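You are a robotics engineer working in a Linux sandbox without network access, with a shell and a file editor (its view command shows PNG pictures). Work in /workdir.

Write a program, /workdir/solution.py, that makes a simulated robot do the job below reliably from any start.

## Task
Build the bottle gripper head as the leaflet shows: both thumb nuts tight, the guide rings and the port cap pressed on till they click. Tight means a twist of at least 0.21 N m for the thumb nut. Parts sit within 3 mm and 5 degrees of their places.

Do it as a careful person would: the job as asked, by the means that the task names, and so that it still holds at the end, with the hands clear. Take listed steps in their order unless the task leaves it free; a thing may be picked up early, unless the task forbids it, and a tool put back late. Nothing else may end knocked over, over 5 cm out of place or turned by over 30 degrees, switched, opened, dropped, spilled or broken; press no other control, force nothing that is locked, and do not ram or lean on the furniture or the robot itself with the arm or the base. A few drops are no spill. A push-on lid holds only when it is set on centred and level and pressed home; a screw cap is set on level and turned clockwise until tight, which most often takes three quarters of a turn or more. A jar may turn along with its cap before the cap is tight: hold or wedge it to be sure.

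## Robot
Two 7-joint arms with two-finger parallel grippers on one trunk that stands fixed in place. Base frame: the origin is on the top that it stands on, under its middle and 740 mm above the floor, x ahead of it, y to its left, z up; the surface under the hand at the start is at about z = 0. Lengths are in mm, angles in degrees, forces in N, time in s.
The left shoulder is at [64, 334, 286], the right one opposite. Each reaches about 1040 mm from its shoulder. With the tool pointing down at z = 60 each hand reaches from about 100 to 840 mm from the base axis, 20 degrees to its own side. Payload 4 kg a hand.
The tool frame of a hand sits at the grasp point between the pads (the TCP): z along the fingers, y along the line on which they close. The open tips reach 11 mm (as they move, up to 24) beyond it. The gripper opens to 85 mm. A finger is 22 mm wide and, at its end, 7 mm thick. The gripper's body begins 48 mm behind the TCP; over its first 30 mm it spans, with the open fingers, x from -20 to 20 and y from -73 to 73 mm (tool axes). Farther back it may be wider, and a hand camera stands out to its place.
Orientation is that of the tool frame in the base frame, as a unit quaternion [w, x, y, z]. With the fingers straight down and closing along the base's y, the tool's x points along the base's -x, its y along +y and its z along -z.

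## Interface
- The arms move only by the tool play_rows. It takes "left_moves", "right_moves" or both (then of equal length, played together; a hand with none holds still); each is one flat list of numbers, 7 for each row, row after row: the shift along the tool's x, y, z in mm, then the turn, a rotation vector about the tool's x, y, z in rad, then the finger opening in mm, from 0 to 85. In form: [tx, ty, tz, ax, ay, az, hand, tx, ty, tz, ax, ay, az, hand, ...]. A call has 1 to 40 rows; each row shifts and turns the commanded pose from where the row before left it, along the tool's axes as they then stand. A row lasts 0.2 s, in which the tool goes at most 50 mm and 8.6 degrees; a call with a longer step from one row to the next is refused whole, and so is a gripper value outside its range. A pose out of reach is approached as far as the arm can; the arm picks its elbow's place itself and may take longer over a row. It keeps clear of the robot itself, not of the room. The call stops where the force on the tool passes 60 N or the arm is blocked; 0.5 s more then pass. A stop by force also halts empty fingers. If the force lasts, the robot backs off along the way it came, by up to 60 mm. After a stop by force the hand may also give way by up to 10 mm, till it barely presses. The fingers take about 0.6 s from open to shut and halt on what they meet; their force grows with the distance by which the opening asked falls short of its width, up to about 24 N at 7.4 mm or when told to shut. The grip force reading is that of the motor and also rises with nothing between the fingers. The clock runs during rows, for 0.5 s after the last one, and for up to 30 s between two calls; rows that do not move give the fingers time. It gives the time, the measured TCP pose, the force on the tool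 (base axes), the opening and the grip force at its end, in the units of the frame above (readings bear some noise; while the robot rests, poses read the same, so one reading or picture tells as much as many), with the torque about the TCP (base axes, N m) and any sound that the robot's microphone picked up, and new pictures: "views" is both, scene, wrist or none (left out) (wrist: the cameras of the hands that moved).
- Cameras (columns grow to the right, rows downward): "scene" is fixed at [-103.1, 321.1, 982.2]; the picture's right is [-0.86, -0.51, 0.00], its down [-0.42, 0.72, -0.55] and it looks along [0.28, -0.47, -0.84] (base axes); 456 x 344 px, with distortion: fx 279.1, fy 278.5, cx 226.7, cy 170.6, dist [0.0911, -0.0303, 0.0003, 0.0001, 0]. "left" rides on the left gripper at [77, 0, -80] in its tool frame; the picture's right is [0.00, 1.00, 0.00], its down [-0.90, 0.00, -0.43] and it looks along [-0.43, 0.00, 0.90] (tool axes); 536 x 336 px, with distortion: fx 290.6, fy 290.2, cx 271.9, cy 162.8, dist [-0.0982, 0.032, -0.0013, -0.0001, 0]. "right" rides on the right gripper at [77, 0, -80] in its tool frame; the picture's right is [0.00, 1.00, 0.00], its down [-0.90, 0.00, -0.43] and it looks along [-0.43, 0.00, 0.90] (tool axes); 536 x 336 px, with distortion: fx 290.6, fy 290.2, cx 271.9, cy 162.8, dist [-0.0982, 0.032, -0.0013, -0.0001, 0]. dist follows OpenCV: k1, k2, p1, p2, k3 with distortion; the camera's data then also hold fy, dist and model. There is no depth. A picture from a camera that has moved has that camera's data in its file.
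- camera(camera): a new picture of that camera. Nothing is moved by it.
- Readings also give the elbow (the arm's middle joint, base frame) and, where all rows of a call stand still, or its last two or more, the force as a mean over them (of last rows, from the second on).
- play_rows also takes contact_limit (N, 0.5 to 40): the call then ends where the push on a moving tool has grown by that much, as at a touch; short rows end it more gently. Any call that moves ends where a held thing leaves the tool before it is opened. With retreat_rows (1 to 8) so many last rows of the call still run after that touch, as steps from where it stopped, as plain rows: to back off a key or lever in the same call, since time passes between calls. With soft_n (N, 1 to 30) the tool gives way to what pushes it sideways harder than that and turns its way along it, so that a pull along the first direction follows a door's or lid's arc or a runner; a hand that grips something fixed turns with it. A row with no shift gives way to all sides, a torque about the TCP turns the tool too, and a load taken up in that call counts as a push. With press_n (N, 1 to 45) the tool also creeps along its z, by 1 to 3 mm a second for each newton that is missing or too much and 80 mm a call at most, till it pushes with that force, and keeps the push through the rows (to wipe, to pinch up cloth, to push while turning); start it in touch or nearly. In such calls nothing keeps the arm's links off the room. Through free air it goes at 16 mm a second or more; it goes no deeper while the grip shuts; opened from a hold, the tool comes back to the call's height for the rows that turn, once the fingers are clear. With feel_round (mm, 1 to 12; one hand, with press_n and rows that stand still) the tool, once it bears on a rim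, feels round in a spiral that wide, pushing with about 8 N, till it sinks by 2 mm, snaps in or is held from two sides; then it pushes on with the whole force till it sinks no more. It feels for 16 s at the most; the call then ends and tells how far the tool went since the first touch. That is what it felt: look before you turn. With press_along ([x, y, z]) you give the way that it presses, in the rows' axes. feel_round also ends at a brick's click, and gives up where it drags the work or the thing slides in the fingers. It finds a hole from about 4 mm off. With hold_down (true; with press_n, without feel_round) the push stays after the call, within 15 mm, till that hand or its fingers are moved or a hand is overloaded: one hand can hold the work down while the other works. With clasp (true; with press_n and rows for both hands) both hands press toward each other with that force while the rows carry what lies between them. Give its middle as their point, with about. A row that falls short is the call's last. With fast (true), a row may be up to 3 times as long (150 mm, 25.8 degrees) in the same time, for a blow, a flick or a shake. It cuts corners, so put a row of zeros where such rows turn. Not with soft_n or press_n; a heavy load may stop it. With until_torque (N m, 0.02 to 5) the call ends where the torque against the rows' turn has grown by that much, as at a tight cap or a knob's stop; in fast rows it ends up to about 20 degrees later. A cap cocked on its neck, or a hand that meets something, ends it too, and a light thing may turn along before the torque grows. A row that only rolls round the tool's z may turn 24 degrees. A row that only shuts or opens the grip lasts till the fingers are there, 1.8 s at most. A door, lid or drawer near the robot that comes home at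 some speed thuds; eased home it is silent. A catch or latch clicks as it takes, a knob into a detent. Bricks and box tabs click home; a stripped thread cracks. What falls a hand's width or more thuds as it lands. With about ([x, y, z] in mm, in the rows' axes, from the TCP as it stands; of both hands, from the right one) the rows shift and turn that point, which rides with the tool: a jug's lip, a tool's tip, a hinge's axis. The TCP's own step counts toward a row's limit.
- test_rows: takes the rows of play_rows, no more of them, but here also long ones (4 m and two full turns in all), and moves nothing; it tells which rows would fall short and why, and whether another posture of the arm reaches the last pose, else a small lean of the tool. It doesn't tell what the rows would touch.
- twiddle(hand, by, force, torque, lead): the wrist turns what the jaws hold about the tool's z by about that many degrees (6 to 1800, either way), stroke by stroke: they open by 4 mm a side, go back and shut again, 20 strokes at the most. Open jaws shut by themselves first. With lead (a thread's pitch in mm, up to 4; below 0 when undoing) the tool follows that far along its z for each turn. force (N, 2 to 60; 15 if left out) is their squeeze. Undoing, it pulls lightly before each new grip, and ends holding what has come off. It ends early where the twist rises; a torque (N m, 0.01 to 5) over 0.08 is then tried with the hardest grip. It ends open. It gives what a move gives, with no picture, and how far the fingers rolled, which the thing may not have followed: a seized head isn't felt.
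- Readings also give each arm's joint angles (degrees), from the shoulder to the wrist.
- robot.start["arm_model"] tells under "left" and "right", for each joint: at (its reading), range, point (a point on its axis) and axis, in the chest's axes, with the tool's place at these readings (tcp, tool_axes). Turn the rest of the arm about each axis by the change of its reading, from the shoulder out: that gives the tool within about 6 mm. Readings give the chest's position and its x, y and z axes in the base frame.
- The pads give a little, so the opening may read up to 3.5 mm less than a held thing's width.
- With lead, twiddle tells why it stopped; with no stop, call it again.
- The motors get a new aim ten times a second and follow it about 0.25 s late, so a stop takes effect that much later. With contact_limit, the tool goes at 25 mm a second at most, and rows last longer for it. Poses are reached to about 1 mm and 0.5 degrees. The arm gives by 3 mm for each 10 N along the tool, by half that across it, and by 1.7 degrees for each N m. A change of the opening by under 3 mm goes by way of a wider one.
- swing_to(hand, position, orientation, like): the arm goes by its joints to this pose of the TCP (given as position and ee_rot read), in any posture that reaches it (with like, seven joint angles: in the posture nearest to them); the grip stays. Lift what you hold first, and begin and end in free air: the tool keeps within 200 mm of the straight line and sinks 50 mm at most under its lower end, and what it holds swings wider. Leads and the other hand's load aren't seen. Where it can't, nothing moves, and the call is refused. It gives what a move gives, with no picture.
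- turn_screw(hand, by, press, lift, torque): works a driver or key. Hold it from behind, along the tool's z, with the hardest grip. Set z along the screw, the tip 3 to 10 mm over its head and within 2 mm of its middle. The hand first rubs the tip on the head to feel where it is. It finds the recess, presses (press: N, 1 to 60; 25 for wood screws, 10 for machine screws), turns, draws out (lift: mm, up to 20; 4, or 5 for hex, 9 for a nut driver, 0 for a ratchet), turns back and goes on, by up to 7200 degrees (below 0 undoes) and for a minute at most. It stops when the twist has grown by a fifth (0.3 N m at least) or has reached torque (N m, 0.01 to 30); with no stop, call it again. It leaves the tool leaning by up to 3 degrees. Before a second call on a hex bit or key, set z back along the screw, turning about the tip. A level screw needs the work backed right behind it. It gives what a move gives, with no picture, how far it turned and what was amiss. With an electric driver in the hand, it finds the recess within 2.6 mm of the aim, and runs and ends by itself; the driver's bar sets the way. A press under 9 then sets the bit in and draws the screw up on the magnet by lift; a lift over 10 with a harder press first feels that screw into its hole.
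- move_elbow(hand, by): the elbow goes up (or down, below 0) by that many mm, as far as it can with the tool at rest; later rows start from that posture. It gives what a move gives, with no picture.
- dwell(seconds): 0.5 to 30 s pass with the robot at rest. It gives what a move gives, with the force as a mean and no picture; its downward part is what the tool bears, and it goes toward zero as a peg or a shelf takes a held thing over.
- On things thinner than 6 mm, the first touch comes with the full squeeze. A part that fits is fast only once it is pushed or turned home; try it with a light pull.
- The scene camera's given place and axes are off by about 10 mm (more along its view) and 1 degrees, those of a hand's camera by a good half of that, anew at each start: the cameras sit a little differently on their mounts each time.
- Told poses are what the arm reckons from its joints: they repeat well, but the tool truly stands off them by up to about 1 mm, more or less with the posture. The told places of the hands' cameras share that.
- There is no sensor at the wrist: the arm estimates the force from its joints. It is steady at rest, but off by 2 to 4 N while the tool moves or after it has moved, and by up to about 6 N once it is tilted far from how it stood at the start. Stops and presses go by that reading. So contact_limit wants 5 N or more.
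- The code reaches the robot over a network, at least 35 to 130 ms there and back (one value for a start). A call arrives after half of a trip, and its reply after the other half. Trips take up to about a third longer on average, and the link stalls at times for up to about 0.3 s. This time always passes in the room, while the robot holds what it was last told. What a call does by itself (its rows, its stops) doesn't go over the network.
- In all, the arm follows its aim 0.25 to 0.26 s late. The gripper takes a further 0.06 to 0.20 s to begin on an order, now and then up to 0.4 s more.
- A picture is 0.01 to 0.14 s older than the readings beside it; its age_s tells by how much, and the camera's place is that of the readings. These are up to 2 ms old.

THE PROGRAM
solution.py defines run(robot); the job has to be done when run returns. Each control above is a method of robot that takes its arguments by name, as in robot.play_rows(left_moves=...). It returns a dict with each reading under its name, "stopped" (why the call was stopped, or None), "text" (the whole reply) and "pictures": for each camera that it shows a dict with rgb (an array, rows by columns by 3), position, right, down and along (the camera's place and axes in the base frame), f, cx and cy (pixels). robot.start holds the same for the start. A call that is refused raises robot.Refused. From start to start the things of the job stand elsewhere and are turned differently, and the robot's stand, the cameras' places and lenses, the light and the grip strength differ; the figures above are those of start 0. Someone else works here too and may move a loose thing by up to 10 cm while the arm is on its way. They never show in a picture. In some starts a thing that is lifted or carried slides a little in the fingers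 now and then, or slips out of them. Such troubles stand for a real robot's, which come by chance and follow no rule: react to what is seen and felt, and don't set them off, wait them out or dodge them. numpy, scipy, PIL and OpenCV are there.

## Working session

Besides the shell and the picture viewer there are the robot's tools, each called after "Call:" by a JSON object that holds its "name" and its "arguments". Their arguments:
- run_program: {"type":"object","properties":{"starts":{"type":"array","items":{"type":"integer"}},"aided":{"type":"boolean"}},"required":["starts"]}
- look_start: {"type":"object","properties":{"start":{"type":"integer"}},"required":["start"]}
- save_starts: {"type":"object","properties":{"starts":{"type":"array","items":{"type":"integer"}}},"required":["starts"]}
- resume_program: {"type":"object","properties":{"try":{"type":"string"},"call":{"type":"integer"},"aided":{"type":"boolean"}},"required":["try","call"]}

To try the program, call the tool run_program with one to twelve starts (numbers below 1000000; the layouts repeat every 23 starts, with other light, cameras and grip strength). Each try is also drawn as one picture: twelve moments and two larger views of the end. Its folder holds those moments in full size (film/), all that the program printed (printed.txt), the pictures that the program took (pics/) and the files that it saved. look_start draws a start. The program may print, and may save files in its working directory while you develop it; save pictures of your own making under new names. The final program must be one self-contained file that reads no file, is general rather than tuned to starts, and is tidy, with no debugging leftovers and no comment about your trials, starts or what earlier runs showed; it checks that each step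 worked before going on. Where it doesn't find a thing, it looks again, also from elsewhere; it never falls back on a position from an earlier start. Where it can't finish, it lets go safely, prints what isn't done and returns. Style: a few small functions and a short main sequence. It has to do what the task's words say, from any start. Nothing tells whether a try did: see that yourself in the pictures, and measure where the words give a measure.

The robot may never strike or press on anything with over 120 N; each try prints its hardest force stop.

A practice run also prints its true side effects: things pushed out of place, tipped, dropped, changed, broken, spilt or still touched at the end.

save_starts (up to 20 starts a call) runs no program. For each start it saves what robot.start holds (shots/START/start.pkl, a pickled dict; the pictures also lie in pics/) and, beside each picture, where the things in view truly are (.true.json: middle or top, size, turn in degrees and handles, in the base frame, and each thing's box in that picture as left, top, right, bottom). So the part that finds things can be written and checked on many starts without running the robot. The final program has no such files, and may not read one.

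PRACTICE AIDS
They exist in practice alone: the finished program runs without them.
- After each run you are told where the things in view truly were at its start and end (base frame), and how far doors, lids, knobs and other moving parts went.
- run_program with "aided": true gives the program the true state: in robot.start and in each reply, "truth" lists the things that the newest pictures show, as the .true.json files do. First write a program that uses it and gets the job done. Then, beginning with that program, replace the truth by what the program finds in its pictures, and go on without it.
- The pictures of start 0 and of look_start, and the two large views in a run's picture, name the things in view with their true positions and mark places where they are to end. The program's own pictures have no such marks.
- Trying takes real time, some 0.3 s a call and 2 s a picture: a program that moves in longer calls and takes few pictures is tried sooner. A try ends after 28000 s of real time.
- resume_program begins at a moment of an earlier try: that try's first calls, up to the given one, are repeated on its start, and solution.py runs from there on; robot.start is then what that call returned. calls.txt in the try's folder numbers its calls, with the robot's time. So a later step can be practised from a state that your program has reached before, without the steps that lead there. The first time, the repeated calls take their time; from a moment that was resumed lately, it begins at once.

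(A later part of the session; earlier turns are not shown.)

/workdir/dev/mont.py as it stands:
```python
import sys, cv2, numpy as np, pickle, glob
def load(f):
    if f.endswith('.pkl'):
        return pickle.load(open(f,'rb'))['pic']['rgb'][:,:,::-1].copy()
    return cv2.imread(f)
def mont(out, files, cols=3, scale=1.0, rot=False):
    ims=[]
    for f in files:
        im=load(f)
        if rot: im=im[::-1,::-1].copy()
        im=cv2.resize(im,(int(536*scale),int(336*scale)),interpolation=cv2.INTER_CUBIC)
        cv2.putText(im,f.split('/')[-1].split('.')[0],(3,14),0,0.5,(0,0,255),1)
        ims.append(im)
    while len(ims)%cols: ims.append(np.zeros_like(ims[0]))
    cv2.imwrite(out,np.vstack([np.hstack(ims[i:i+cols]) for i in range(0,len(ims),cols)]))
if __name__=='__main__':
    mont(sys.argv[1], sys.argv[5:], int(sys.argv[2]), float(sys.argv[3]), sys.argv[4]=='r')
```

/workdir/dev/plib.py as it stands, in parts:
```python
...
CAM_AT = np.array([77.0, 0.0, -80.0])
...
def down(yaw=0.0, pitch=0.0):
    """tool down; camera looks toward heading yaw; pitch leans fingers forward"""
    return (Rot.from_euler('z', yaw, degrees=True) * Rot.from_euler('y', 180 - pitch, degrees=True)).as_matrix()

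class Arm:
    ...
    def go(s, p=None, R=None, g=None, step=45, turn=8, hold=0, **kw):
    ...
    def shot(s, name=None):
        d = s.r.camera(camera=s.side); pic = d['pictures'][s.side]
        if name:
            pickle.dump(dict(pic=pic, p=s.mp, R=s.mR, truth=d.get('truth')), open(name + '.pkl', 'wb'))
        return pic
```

View /workdir/view/a.png

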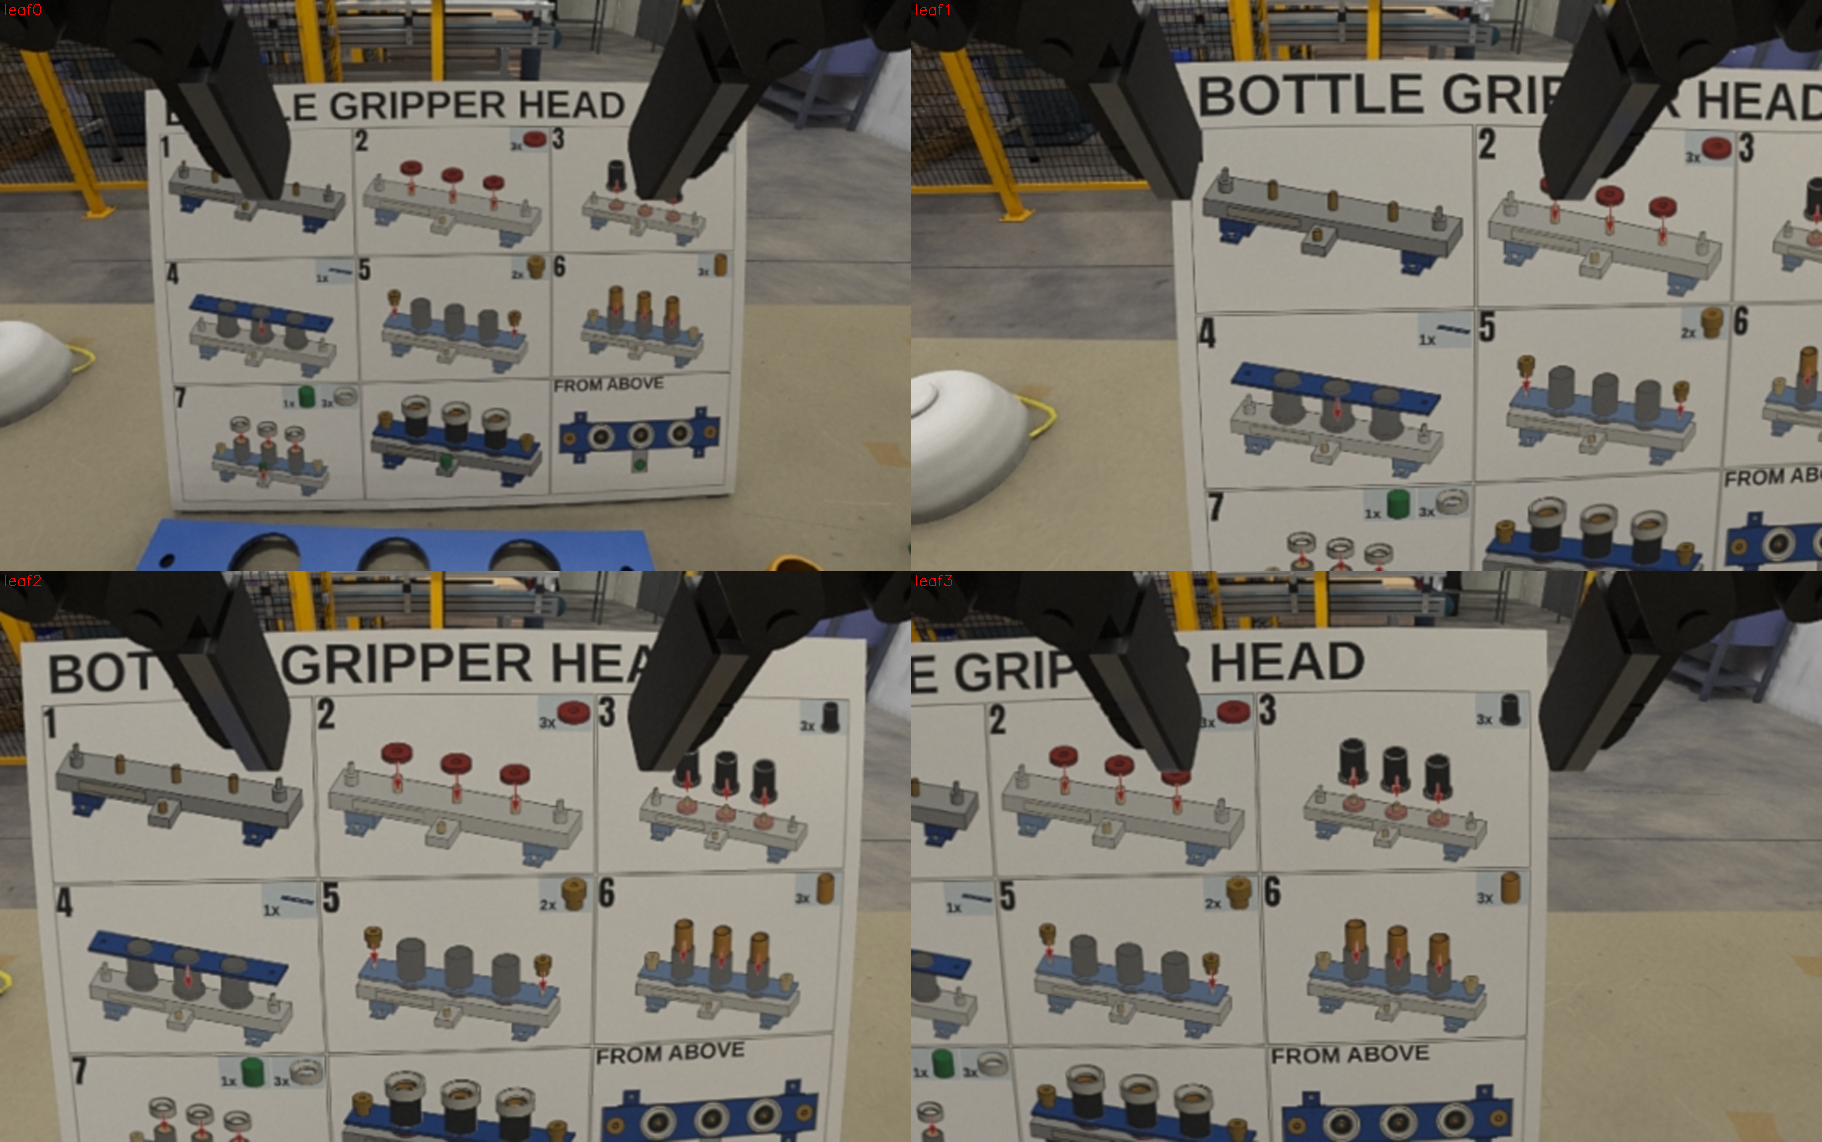

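View /workdir/view/b.png

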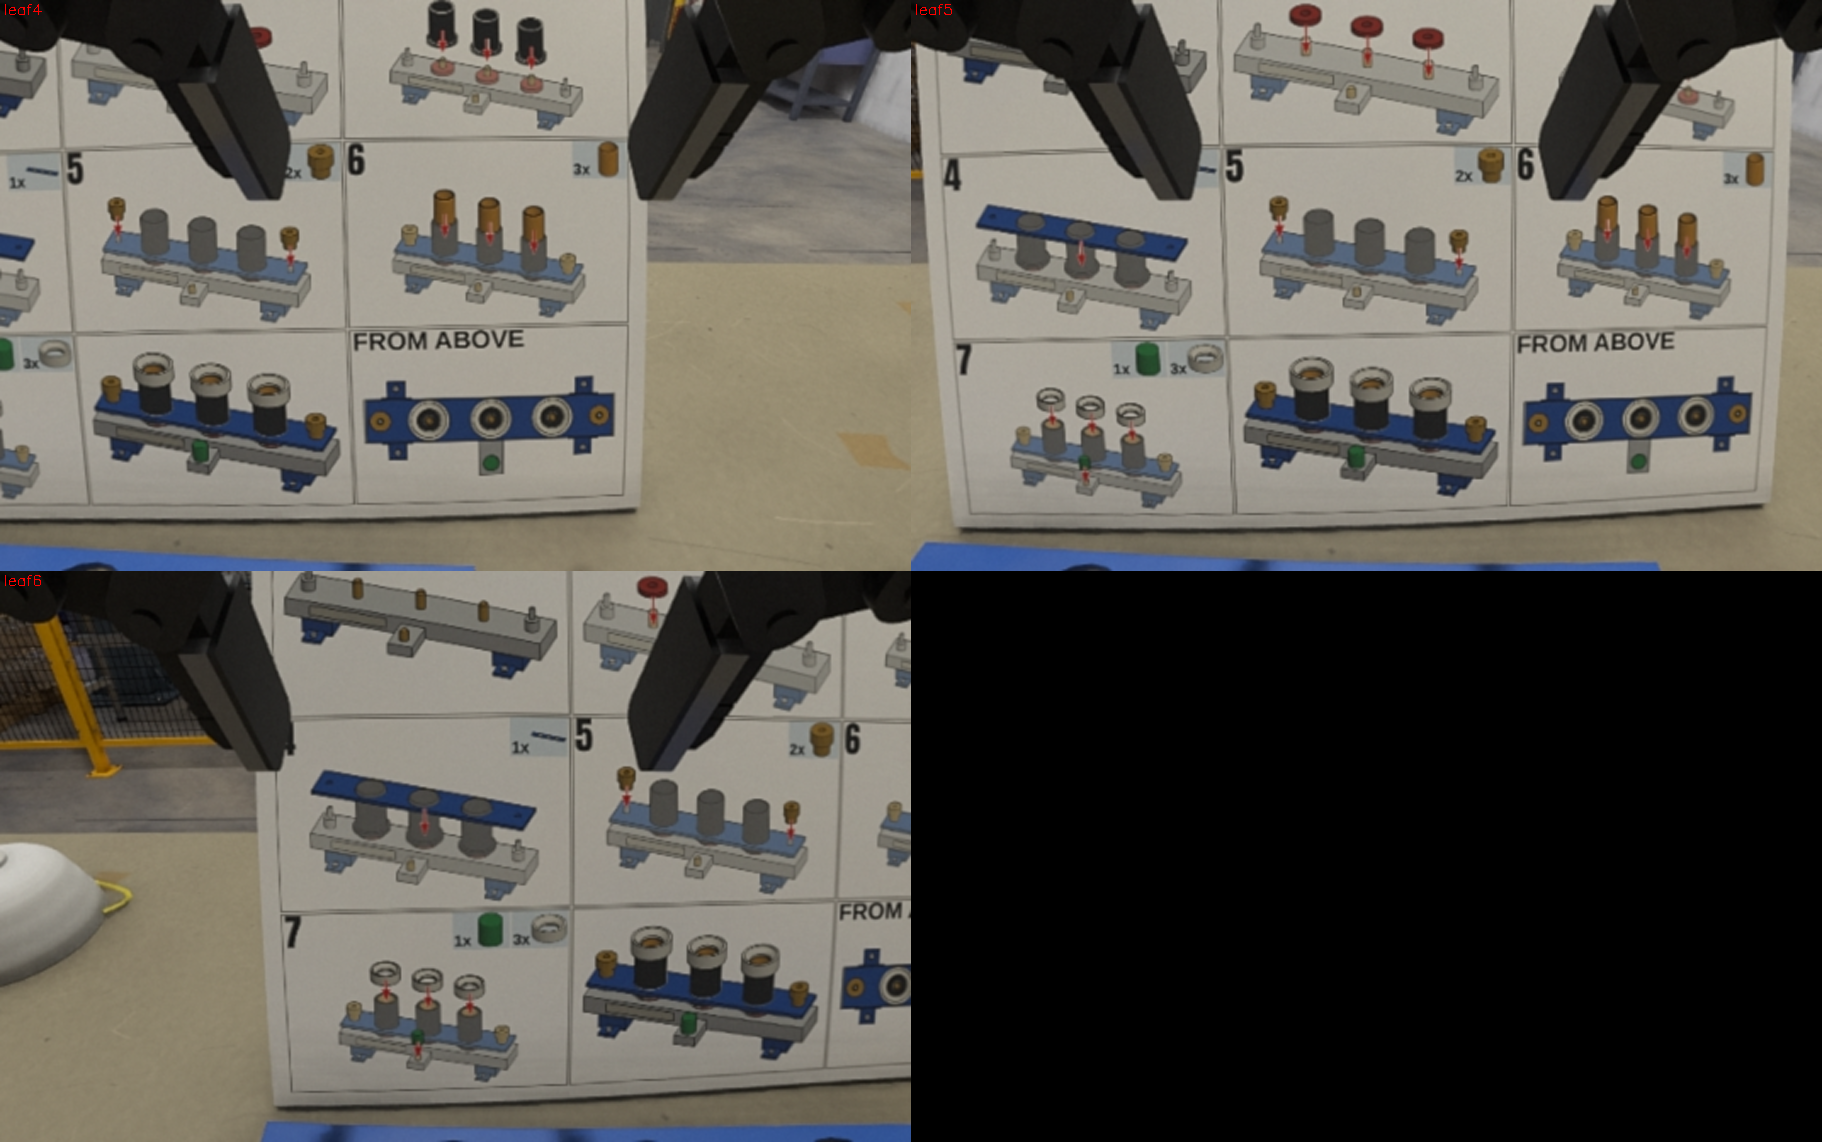

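View /workdir/view/c.png

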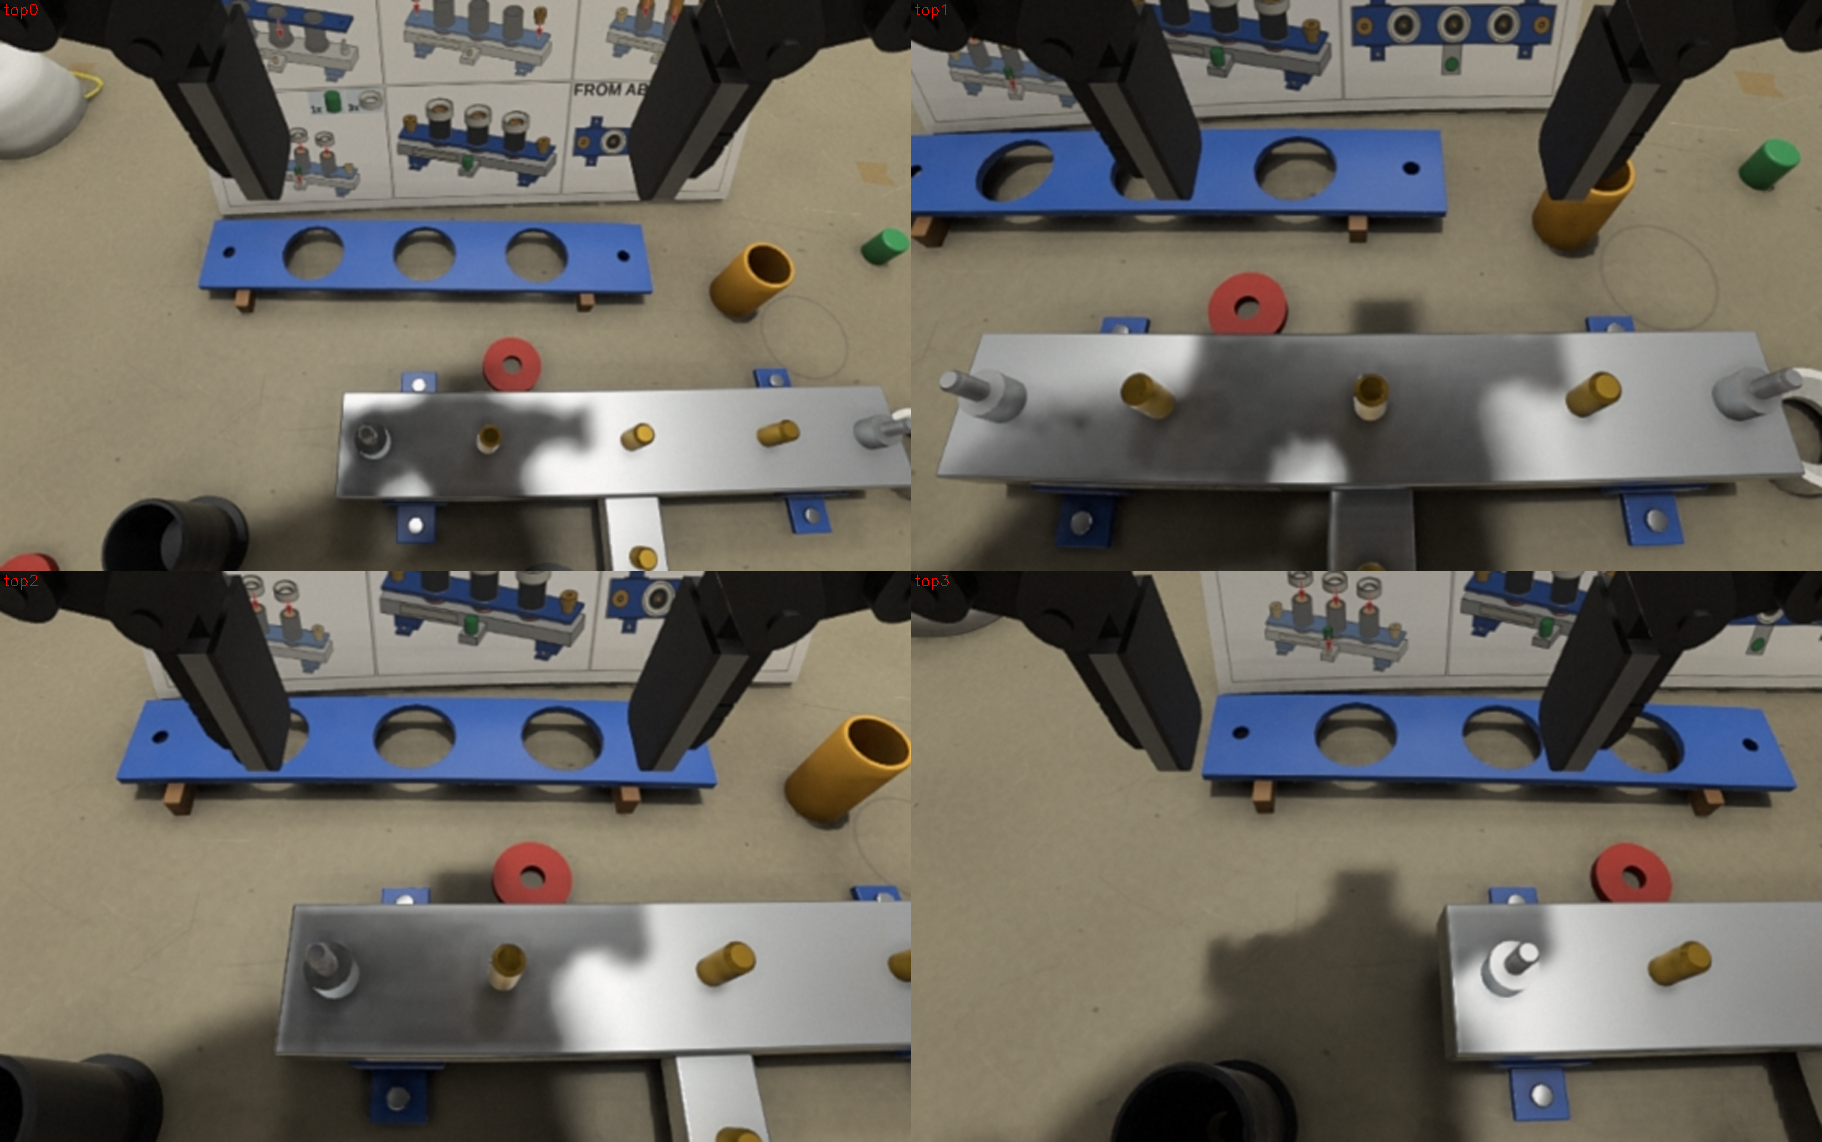

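View /workdir/runs/004_start3/film.png

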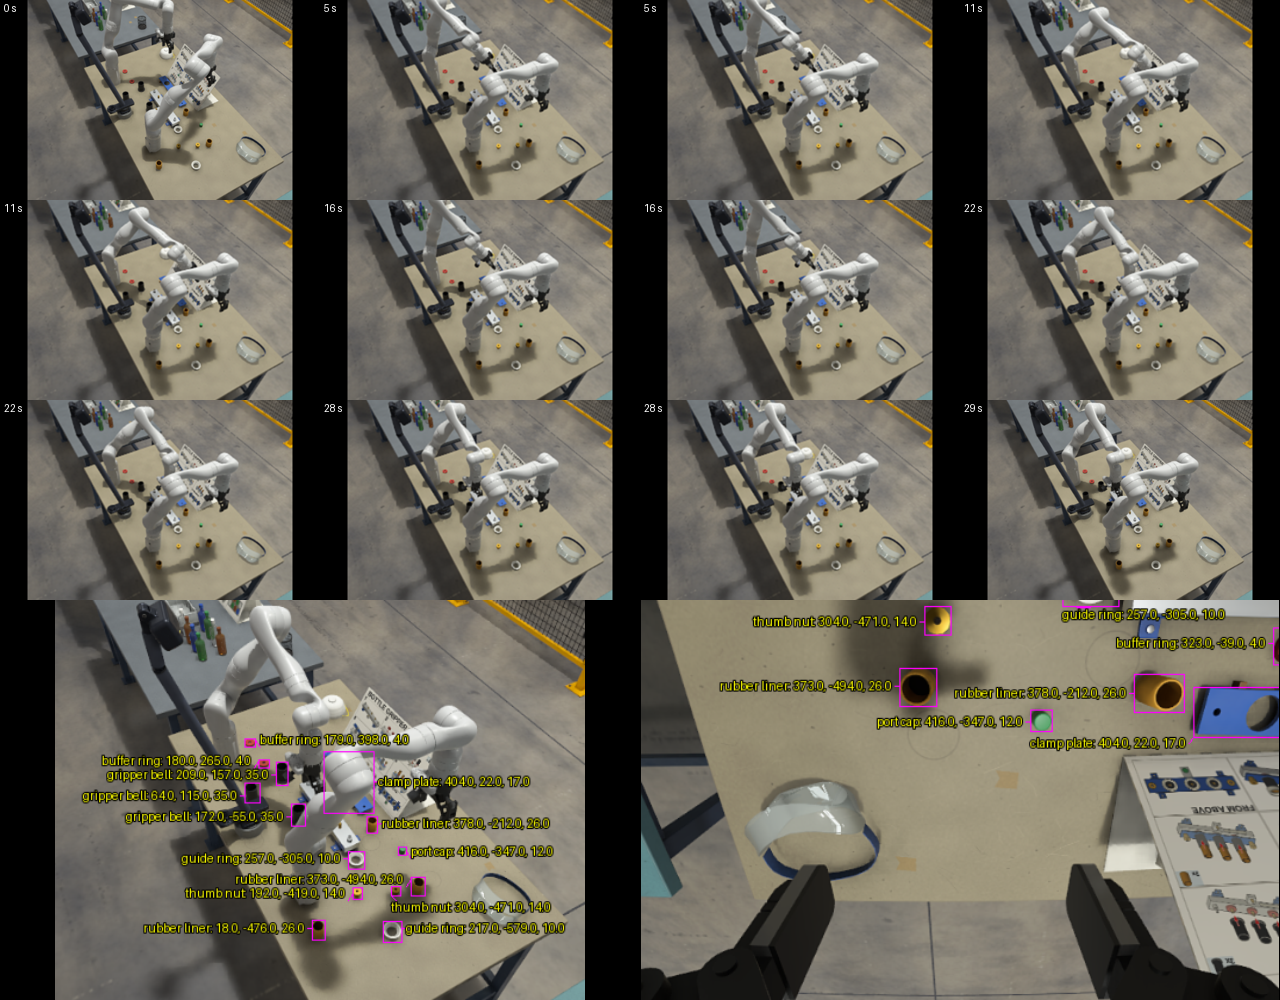

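```bash
cd /workdir; python3 -c "
import pickle,numpy as np
for i in range(5):
    d=pickle.load(open(f'runs/004_start3/top{i}.pkl','rb')); p=d['pic']
    print(d['p'], p['position'], p['right'],p['down'],p['along'], d['R'].T@(p['position']-d['p']), d['R'].T@p['along'], p['age_s'])
print([ (t['name'],t.get('box')) for t in d['truth']])
"; python3 -c "
import cv2;print(cv2.imread('/workdir/runs/004_start3/film/11_29s.png').shape)"; grep -n "^t: \|joints allow\|stopped" runs/004_start3/printed.txt | head -5
```

```text
[299.8   0.7 249.2] [222.7   0.6 329.1] [0.0042 1.     0.0018] [ 0.9023 -0.0045  0.4311] [ 4.311e-01 -3.000e-04 -9.023e-01] [ 76.93966924  -0.08817051 -80.05441601] [-0.42929952 -0.00219011  0.90315542] 0.023
[300.4 -99.  150.5] [223.1 -99.2 230.5] [4.3e-03 1.0e+00 3.0e-04] [ 0.9019 -0.0039  0.432 ] [ 0.432  -0.0016 -0.9019] [ 77.13842781  -0.50887686 -80.15443843] [-4.30198289e-01  1.24396578e-04  9.02762198e-01] 0.031
[3.003e+02 2.000e-01 1.501e+02] [223.1   0.  229.9] [3.8e-03 1.0e+00 7.0e-04] [ 0.902  -0.0038  0.4316] [ 0.4317 -0.0011 -0.9021] [ 77.03914777  -0.34872351 -79.95478787] [-0.4298995  -0.00118186  0.90295932] 0.039
[300.1 100.  149.8] [223.   99.9 229.5] [ 0.0034  1.     -0.0014] [ 0.9018 -0.0026  0.4322] [ 0.4322 -0.0028 -0.9018] [ 76.77925089  -0.56746559 -80.00709104] [-4.28593499e-01  7.26910658e-04  9.03523660e-01] 0.044
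[199.8 -99.2 199.6] [122.5 -99.4 279.7] [3.3e-03 1.0e+00 3.0e-04] [ 0.902  -0.0032  0.4317] [ 0.4317 -0.0011 -0.902 ] [ 77.13909112  -0.35443909 -80.25443909] [-4.29896477e-01 -2.38403523e-04  9.02861596e-01] 0.026
[('buffer ring', None), ('gripper bell', None), ('rubber liner', None), ('buffer ring', None), ('gripper bell', None), ('rubber liner', None), ('buffer ring', None), ('gripper bell', None), ('rubber liner', None), ('clamp plate', None), ('guide ring', None), ('guide ring', None), ('guide ring', None), ('thumb nut', None), ('thumb nut', None), ('port cap', None)]
(400, 640, 3)
1:dict_keys(['stopped', 'text', 't', 'left_position', 'left_ee_rot', 'left_ft_force', 'left_ft_torque', 'left_grip_width', 'left_finger_force', 'left_joint angles', 'left_elbow', 'right_position', 'right_ee_rot', 'right_ft_force', 'right_ft_torque', 'right_grip_width', 'right_finger_force', 'right_joint angles', 'right_elbow', 'chest position', 'chest axes', 'truth', 'pictures', 'arm_model'])
3:t: 2.6
20:right joints allow a turn about the tool's z of: [360.0, -40.0]
23:t: 5.5
40:left joints allow a turn about the tool's z of: [90.0, -280.0]
```

```bash
cd /workdir; cat > dev/probe2.py <<'EOF'
ALONG = np.array([-0.43, 0, 0.903])
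def aim(A, tgt, yaw, pitch, dist, name, lift=0):
    R = down(yaw, pitch)
    a = R @ (Rot.from_euler('y', 10, degrees=True).as_matrix() @ ALONG)
    cam = np.array(tgt, float) - a * dist
    p = cam - R @ CAM_AT
    if lift:
        A.go([A.p[0], A.p[1], max(A.p[2], 200)]); A.go([p[0], p[1], max(p[2], 200)], R)
    d = A.go(p, R)
    print(name, d['stopped'], np.round(p), A.mp, d[A.side + '_joint angles'], d['t'])
    A.shot(name)
def run(robot):
    L = Arm(robot, 'left'); R = Arm(robot, 'right')
    R.go([400, -450, 350])
    L.go([300, 164, 330])
    M = np.array([250, -97, 60])
    i = 0
    for off, yaw, pitch, dist in [((0,0,0), 0, 0, 330), ((0,0,0), -45, 0, 300), ((0,0,0), -90, 0, 300), ((0,0,0), -135, 0, 300), ((0,0,0), -170, -10, 300),
                                  ((0,0,0), -90, 0, 190), ((0,110,0), -90, 0, 190), ((0,110,0), -60, 30, 190), ((0,0,0), -60, 30, 200), ((0, 0,0), -20, 0, 190), ((0, 130,0), 0, 0, 180), ((0, -130,0), -10, 0, 180)]:
        aim(L, M + off, yaw, pitch, dist, f'm{i:02d}'); i += 1
    i = 0
    for t, yaw, pitch, dist in [((209,157,35), -60, 0, 200), ((209,157,35), -90, 35, 220), ((209,157,35), -90, -15, 220), ((179,398,4), -20, -15, 150), ((179,398,4), -70, 30, 160),
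                                ((404,22,17), -90, 0, 260), ((404,120,17), -90, 0, 180), ((404,22,17), 0, -5, 230)]:
        aim(L, t, yaw, pitch, dist, f'l{i:02d}', 1); i += 1
    L.go([300, 200, 300]); L.go([300, 350, 300], down())
    i = 0
    for t, yaw, pitch, dist in [((373,-494,26), -20, -15, 170), ((373,-494,26), -20, 35, 200), ((304,-471,14), -30, -10, 160), ((304,-471,14), -30, 35, 170),
                                ((217,-579,10), -50, -15, 150), ((217,-579,10), -50, 30, 170), ((416,-347,12), -20, -15, 150), ((416,-347,12), -20, 35, 170),
                                (M, 40, 0, 300), (M, 90, 0, 300), (M, 0, 0, 300), (M, -50, 0, 300), (M - (0, 130, 0), 60, 30, 190)]:
        aim(R, t, yaw, pitch, dist, f'r{i:02d}', 1); i += 1
EOF
cat dev/plib.py dev/probe2.py > solution.py
```

```text
(no output)
```

Call:
{"name": "run_program", "arguments": {"starts": [3], "aided": true}}

```text
start 3: the program ran to its end; ended at 131 s after 112 calls; force stops 0; side effects: none; picture: runs/005_start3/film.png
truly, at the start (base frame, mm): buffer ring middle [180.0, 265.0, 4.0], turned 107.0 degrees; gripper bell middle [172.0, -55.0, 35.0], turned -14.0 degrees; rubber liner middle [18.0, -476.0, 26.0], turned -127.0 degrees; buffer ring middle [179.0, 398.0, 4.0], turned 176.0 degrees; gripper bell middle [209.0, 157.0, 35.0], turned -178.0 degrees; rubber liner middle [378.0, -212.0, 26.0], turned -90.0 degrees; buffer ring middle [323.0, -39.0, 4.0], turned 70.0 degrees; gripper bell middle [64.0, 115.0, 35.0], turned 53.0 degrees; rubber liner middle [373.0, -494.0, 26.0], turned 148.0 degrees; clamp plate middle [404.0, 22.0, 17.0], turned -91.0 degrees; guide ring middle [217.0, -579.0, 10.0], turned -96.0 degrees; guide ring middle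 [257.0, -305.0, 10.0], turned -104.0 degrees; thumb nut middle [192.0, -419.0, 14.0], turned 143.0 degrees; thumb nut middle [304.0, -471.0, 14.0], turned -156.0 degrees; port cap middle [416.0, -347.0, 12.0], turned 169.0 degrees; leaflet middle [555.0, -15.0, 133.0], turned -88.0 degrees
truly, at the end (base frame, mm): buffer ring middle [180.0, 265.0, 4.0], turned 107.0 degrees; gripper bell middle [172.0, -55.0, 35.0], turned -14.0 degrees; rubber liner middle [18.0, -476.0, 26.0], turned -127.0 degrees; buffer ring middle [179.0, 398.0, 4.0], turned 176.0 degrees; gripper bell middle [209.0, 157.0, 35.0], turned -178.0 degrees; rubber liner middle [378.0, -212.0, 26.0], turned -90.0 degrees; buffer ring middle [323.0, -39.0, 4.0], turned 70.0 degrees; gripper bell middle [64.0, 115.0, 35.0], turned 53.0 degrees; rubber liner middle [373.0, -494.0, 26.0], turned 148.0 degrees; clamp plate middle [404.0, 22.0, 17.0], turned -91.0 degrees; guide ring middle [117.0, -239.0, 10.0], turned -169.0 degrees; guide ring middle [217.0, -579.0, 10.0], turned -96.0 degrees; guide ring middle [257.0, -305.0, 10.0], turned -104.0 degrees; thumb nut middle [192.0, -419.0, 14.0], turned 143.0 degrees; thumb nut middle [304.0, -471.0, 14.0], turned -156.0 degrees; port cap middle [416.0, -347.0, 12.0], turned 169.0 degrees
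0.] [221.7 -73.4 168.4] [41.4, 32.4, -60.1, 120.3, 72.1, 57.5, 42.0] 21.3
m09 None [ 275. -106.  163.] [278.5 -68.  157.1] [14.6, 44.7, -67.3, 102.5, 41.4, 55.7, 54.3] 23.4
m10 None [279.  33. 154.] [173.6  23.2 141.8] [11.7, 29.8, -67.9, 126.8, 35.0, 38.5, 27.5] 25.1
m11 None [ 279. -232.  154.] [ 378.7 -146.3  150.8] [22.9, 55.4, -61.1, 76.1, 41.7, 67.5, 57.4] 27.0
l00 None [221. 137. 148.] [ 55.9  43.9 142.5] [24.4, 28.6, -80.0, 135.0, 44.2, 37.6, 53.9] 31.6
l01 None [209. 218. 154.] [-12.4  86.1 146.7] [22.9, -33.5, -105.0, 144.9, 17.3, 19.1, 67.8] 37.3
l02 None [209. 105. 158.] [ 74.   16.4 155. ] [53.5, 19.2, -23.5, 120.6, -11.0, 46.9, 152.5] 42.0
l03 None [228. 380.  57.] [-44.  136.3 186.9] [34.2, -13.9, -42.4, 145.0, -42.4, 49.3, 131.9] 46.1
l04 None [176. 405.  85.] [-99.  143.9 220. ] [48.1, -61.2, -62.2, 131.4, -32.4, 59.3, 129.7] 51.3
l05 None [404.  14. 188.] [ 270.5 -111.3  332.5] [32.6, 26.0, -42.9, 76.2, 10.5, 77.3, 174.1] 56.8
l06 None [404.  91. 111.] [234.8 -53.7 248.4] [14.1, 29.2, -66.8, 99.6, 22.8, 62.0, 161.3] 59.7
l07 None [432.  22. 157.] [290.1 -98.6 297.8] [23.8, 29.8, -48.1, 80.4, 9.5, 72.6, 88.7] 64.8
r00 None [ 422. -512.   99.] [ 422.  -511.    98.6] [-57.8, 52.9, -57.3, 94.8, 40.9, 73.9, 148.3] 72.3
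r01 None [ 330. -479.  132.] [ 336.7 -480.4  198.1] [-126.7, 23.0, -107.2, 145.1, 68.2, 20.8, 123.7] 76.5
r02 None [ 344. -494.   81.] [ 347.9 -495.3  146.4] [-71.1, 43.5, -66.4, 107.6, 36.6, 71.4, 139.4] 80.6
r03 None [ 285. -460.  101.] [ 292.5 -462.8  235.5] [-139.9, 30.9, -138.3, 145.0, 56.2, 42.6, 115.0] 84.8
r04 None [ 251. -619.   63.] [ 257.4 -620.7  196.5] [-94.3, 47.7, -73.6, 96.0, 37.7, 89.1, 142.3] 89.5
r05 None [ 208. -568.   98.] [ 216.3 -570.6  235.8] [-150.8, 35.7, -126.3, 139.1, 56.4, 51.1, 122.5] 94.1
r06 None [ 465. -365.   65.] [ 471.1 -367.   193.4] [-39.3, 47.4, -59.9, 83.7, 29.0, 86.5, 137.5] 101.6
r07 None [ 395. -339.   99.] [ 402.7 -342.2  231.1] [-118.2, 5.9, -129.9, 136.1, 47.8, 27.9, 110.1] 107.1
r08 None [248. -99. 269.] [ 264.6 -105.5  413.9] [-23.6, 26.2, -104.1, 85.9, 22.4, 99.5, 142.1] 113.0
r09 None [ 250. -100.  269.] [ 267.2 -106.3  413.9] [-14.4, 38.8, -115.4, 85.9, 33.4, 107.4, 175.4] 116.7
r10 None [247. -97. 269.] [ 264.4 -103.2  414.1] [-28.9, 15.8, -94.0, 85.6, 12.5, 95.6, 115.8] 121.3
r11 None [248. -95. 269.] [ 265.3 -101.4  414. ] [-26.5, 6.0, -77.5, 85.5, 2.4, 94.1, 79.1] 125.0
r12 None [ 236. -252.  162.] [ 246.9 -256.8  304.8] [-54.0, 70.3, -159.0, 130.3, 41.6, 93.7, 136.3] 130.6
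```

```bash
cd /workdir; ls runs; cat runs/005_start3/printed.txt; python3 dev/mont.py view/a.png 3 1.15 r runs/005_start3/m*.pkl;python3 dev/mont.py view/b.png 3 1.15 r runs/005_start3/l*.pkl runs/005_start3/r0[89].pkl runs/005_start3/r1[02].pkl; python3 dev/mont.py view/c.png 3 1.15 r runs/005_start3/r0[0-7].pkl
```

```text
002_start1
004_start3
005_start3
m00 None [239. -97. 298.] [238.8 -96.1 298. ] [38.9, 28.2, -45.9, 79.9, 20.2, 80.2, 95.3] 6.4
m01 None [248. -95. 269.] [247.4 -94.4 269.1] [32.5, 33.5, -56.8, 83.4, 28.0, 78.1, 134.6] 9.0
m02 None [250. -94. 269.] [250.1 -93.6 269.9] [27.8, 39.5, -69.9, 82.9, 37.0, 82.9, 172.4] 10.9
m03 None [252. -95. 269.] [250.1 -93.4 268.3] [31.4, 71.1, -116.9, 83.5, 72.3, 117.3, 175.2] 12.7
m04 None [ 217. -103.  267.] [249.  -93.1 268.4] [31.5, 71.1, -116.9, 83.7, 72.2, 117.3, 175.4] 13.6
m05 None [ 250. -123.  163.] [276.7 -97.3 161.6] [16.2, 67.8, -95.1, 97.4, 67.1, 82.0, 104.3] 16.5
m06 None [250. -13. 163.] [191.9 -26.9 157.3] [13.5, 62.8, -98.6, 116.7, 64.7, 75.4, 87.9] 18.0
m07 None [236.  38. 162.] [143.   -5.4 158.1] [51.7, 27.5, -63.5, 132.0, 68.9, 58.7, 24.0] 19.9
m08 None [232. -66. 170.] [221.7 -73.4 168.4] [41.4, 32.4, -60.1, 120.3, 72.1, 57.5, 42.0] 21.3
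m09 None [ 275. -106.  163.] [278.5 -68.  157.1] [14.6, 44.7, -67.3, 102.5, 41.4, 55.7, 54.3] 23.4
m10 None [279.  33. 154.] [173.6  23.2 141.8] [11.7, 29.8, -67.9, 126.8, 35.0, 38.5, 27.5] 25.1
m11 None [ 279. -232.  154.] [ 378.7 -146.3  150.8] [22.9, 55.4, -61.1, 76.1, 41.7, 67.5, 57.4] 27.0
l00 None [221. 137. 148.] [ 55.9  43.9 142.5] [24.4, 28.6, -80.0, 135.0, 44.2, 37.6, 53.9] 31.6
l01 None [209. 218. 154.] [-12.4  86.1 146.7] [22.9, -33.5, -105.0, 144.9, 17.3, 19.1, 67.8] 37.3
l02 None [209. 105. 158.] [ 74.   16.4 155. ] [53.5, 19.2, -23.5, 120.6, -11.0, 46.9, 152.5] 42.0
l03 None [228. 380.  57.] [-44.  136.3 186.9] [34.2, -13.9, -42.4, 145.0, -42.4, 49.3, 131.9] 46.1
l04 None [176. 405.  85.] [-99.  143.9 220. ] [48.1, -61.2, -62.2, 131.4, -32.4, 59.3, 129.7] 51.3
l05 None [404.  14. 188.] [ 270.5 -111.3  332.5] [32.6, 26.0, -42.9, 76.2, 10.5, 77.3, 174.1] 56.8
l06 None [404.  91. 111.] [234.8 -53.7 248.4] [14.1, 29.2, -66.8, 99.6, 22.8, 62.0, 161.3] 59.7
l07 None [432.  22. 157.] [290.1 -98.6 297.8] [23.8, 29.8, -48.1, 80.4, 9.5, 72.6, 88.7] 64.8
r00 None [ 422. -512.   99.] [ 422.  -511.    98.6] [-57.8, 52.9, -57.3, 94.8, 40.9, 73.9, 148.3] 72.3
r01 None [ 330. -479.  132.] [ 336.7 -480.4  198.1] [-126.7, 23.0, -107.2, 145.1, 68.2, 20.8, 123.7] 76.5
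r02 None [ 344. -494.   81.] [ 347.9 -495.3  146.4] [-71.1, 43.5, -66.4, 107.6, 36.6, 71.4, 139.4] 80.6
r03 None [ 285. -460.  101.] [ 292.5 -462.8  235.5] [-139.9, 30.9, -138.3, 145.0, 56.2, 42.6, 115.0] 84.8
r04 None [ 251. -619.   63.] [ 257.4 -620.7  196.5] [-94.3, 47.7, -73.6, 96.0, 37.7, 89.1, 142.3] 89.5
r05 None [ 208. -568.   98.] [ 216.3 -570.6  235.8] [-150.8, 35.7, -126.3, 139.1, 56.4, 51.1, 122.5] 94.1
r06 None [ 465. -365.   65.] [ 471.1 -367.   193.4] [-39.3, 47.4, -59.9, 83.7, 29.0, 86.5, 137.5] 101.6
r07 None [ 395. -339.   99.] [ 402.7 -342.2  231.1] [-118.2, 5.9, -129.9, 136.1, 47.8, 27.9, 110.1] 107.1
r08 None [248. -99. 269.] [ 264.6 -105.5  413.9] [-23.6, 26.2, -104.1, 85.9, 22.4, 99.5, 142.1] 113.0
r09 None [ 250. -100.  269.] [ 267.2 -106.3  413.9] [-14.4, 38.8, -115.4, 85.9, 33.4, 107.4, 175.4] 116.7
r10 None [247. -97. 269.] [ 264.4 -103.2  414.1] [-28.9, 15.8, -94.0, 85.6, 12.5, 95.6, 115.8] 121.3
r11 None [248. -95. 269.] [ 265.3 -101.4  414. ] [-26.5, 6.0, -77.5, 85.5, 2.4, 94.1, 79.1] 125.0
r12 None [ 236. -252.  162.] [ 246.9 -256.8  304.8] [-54.0, 70.3, -159.0, 130.3, 41.6, 93.7, 136.3] 130.6
```

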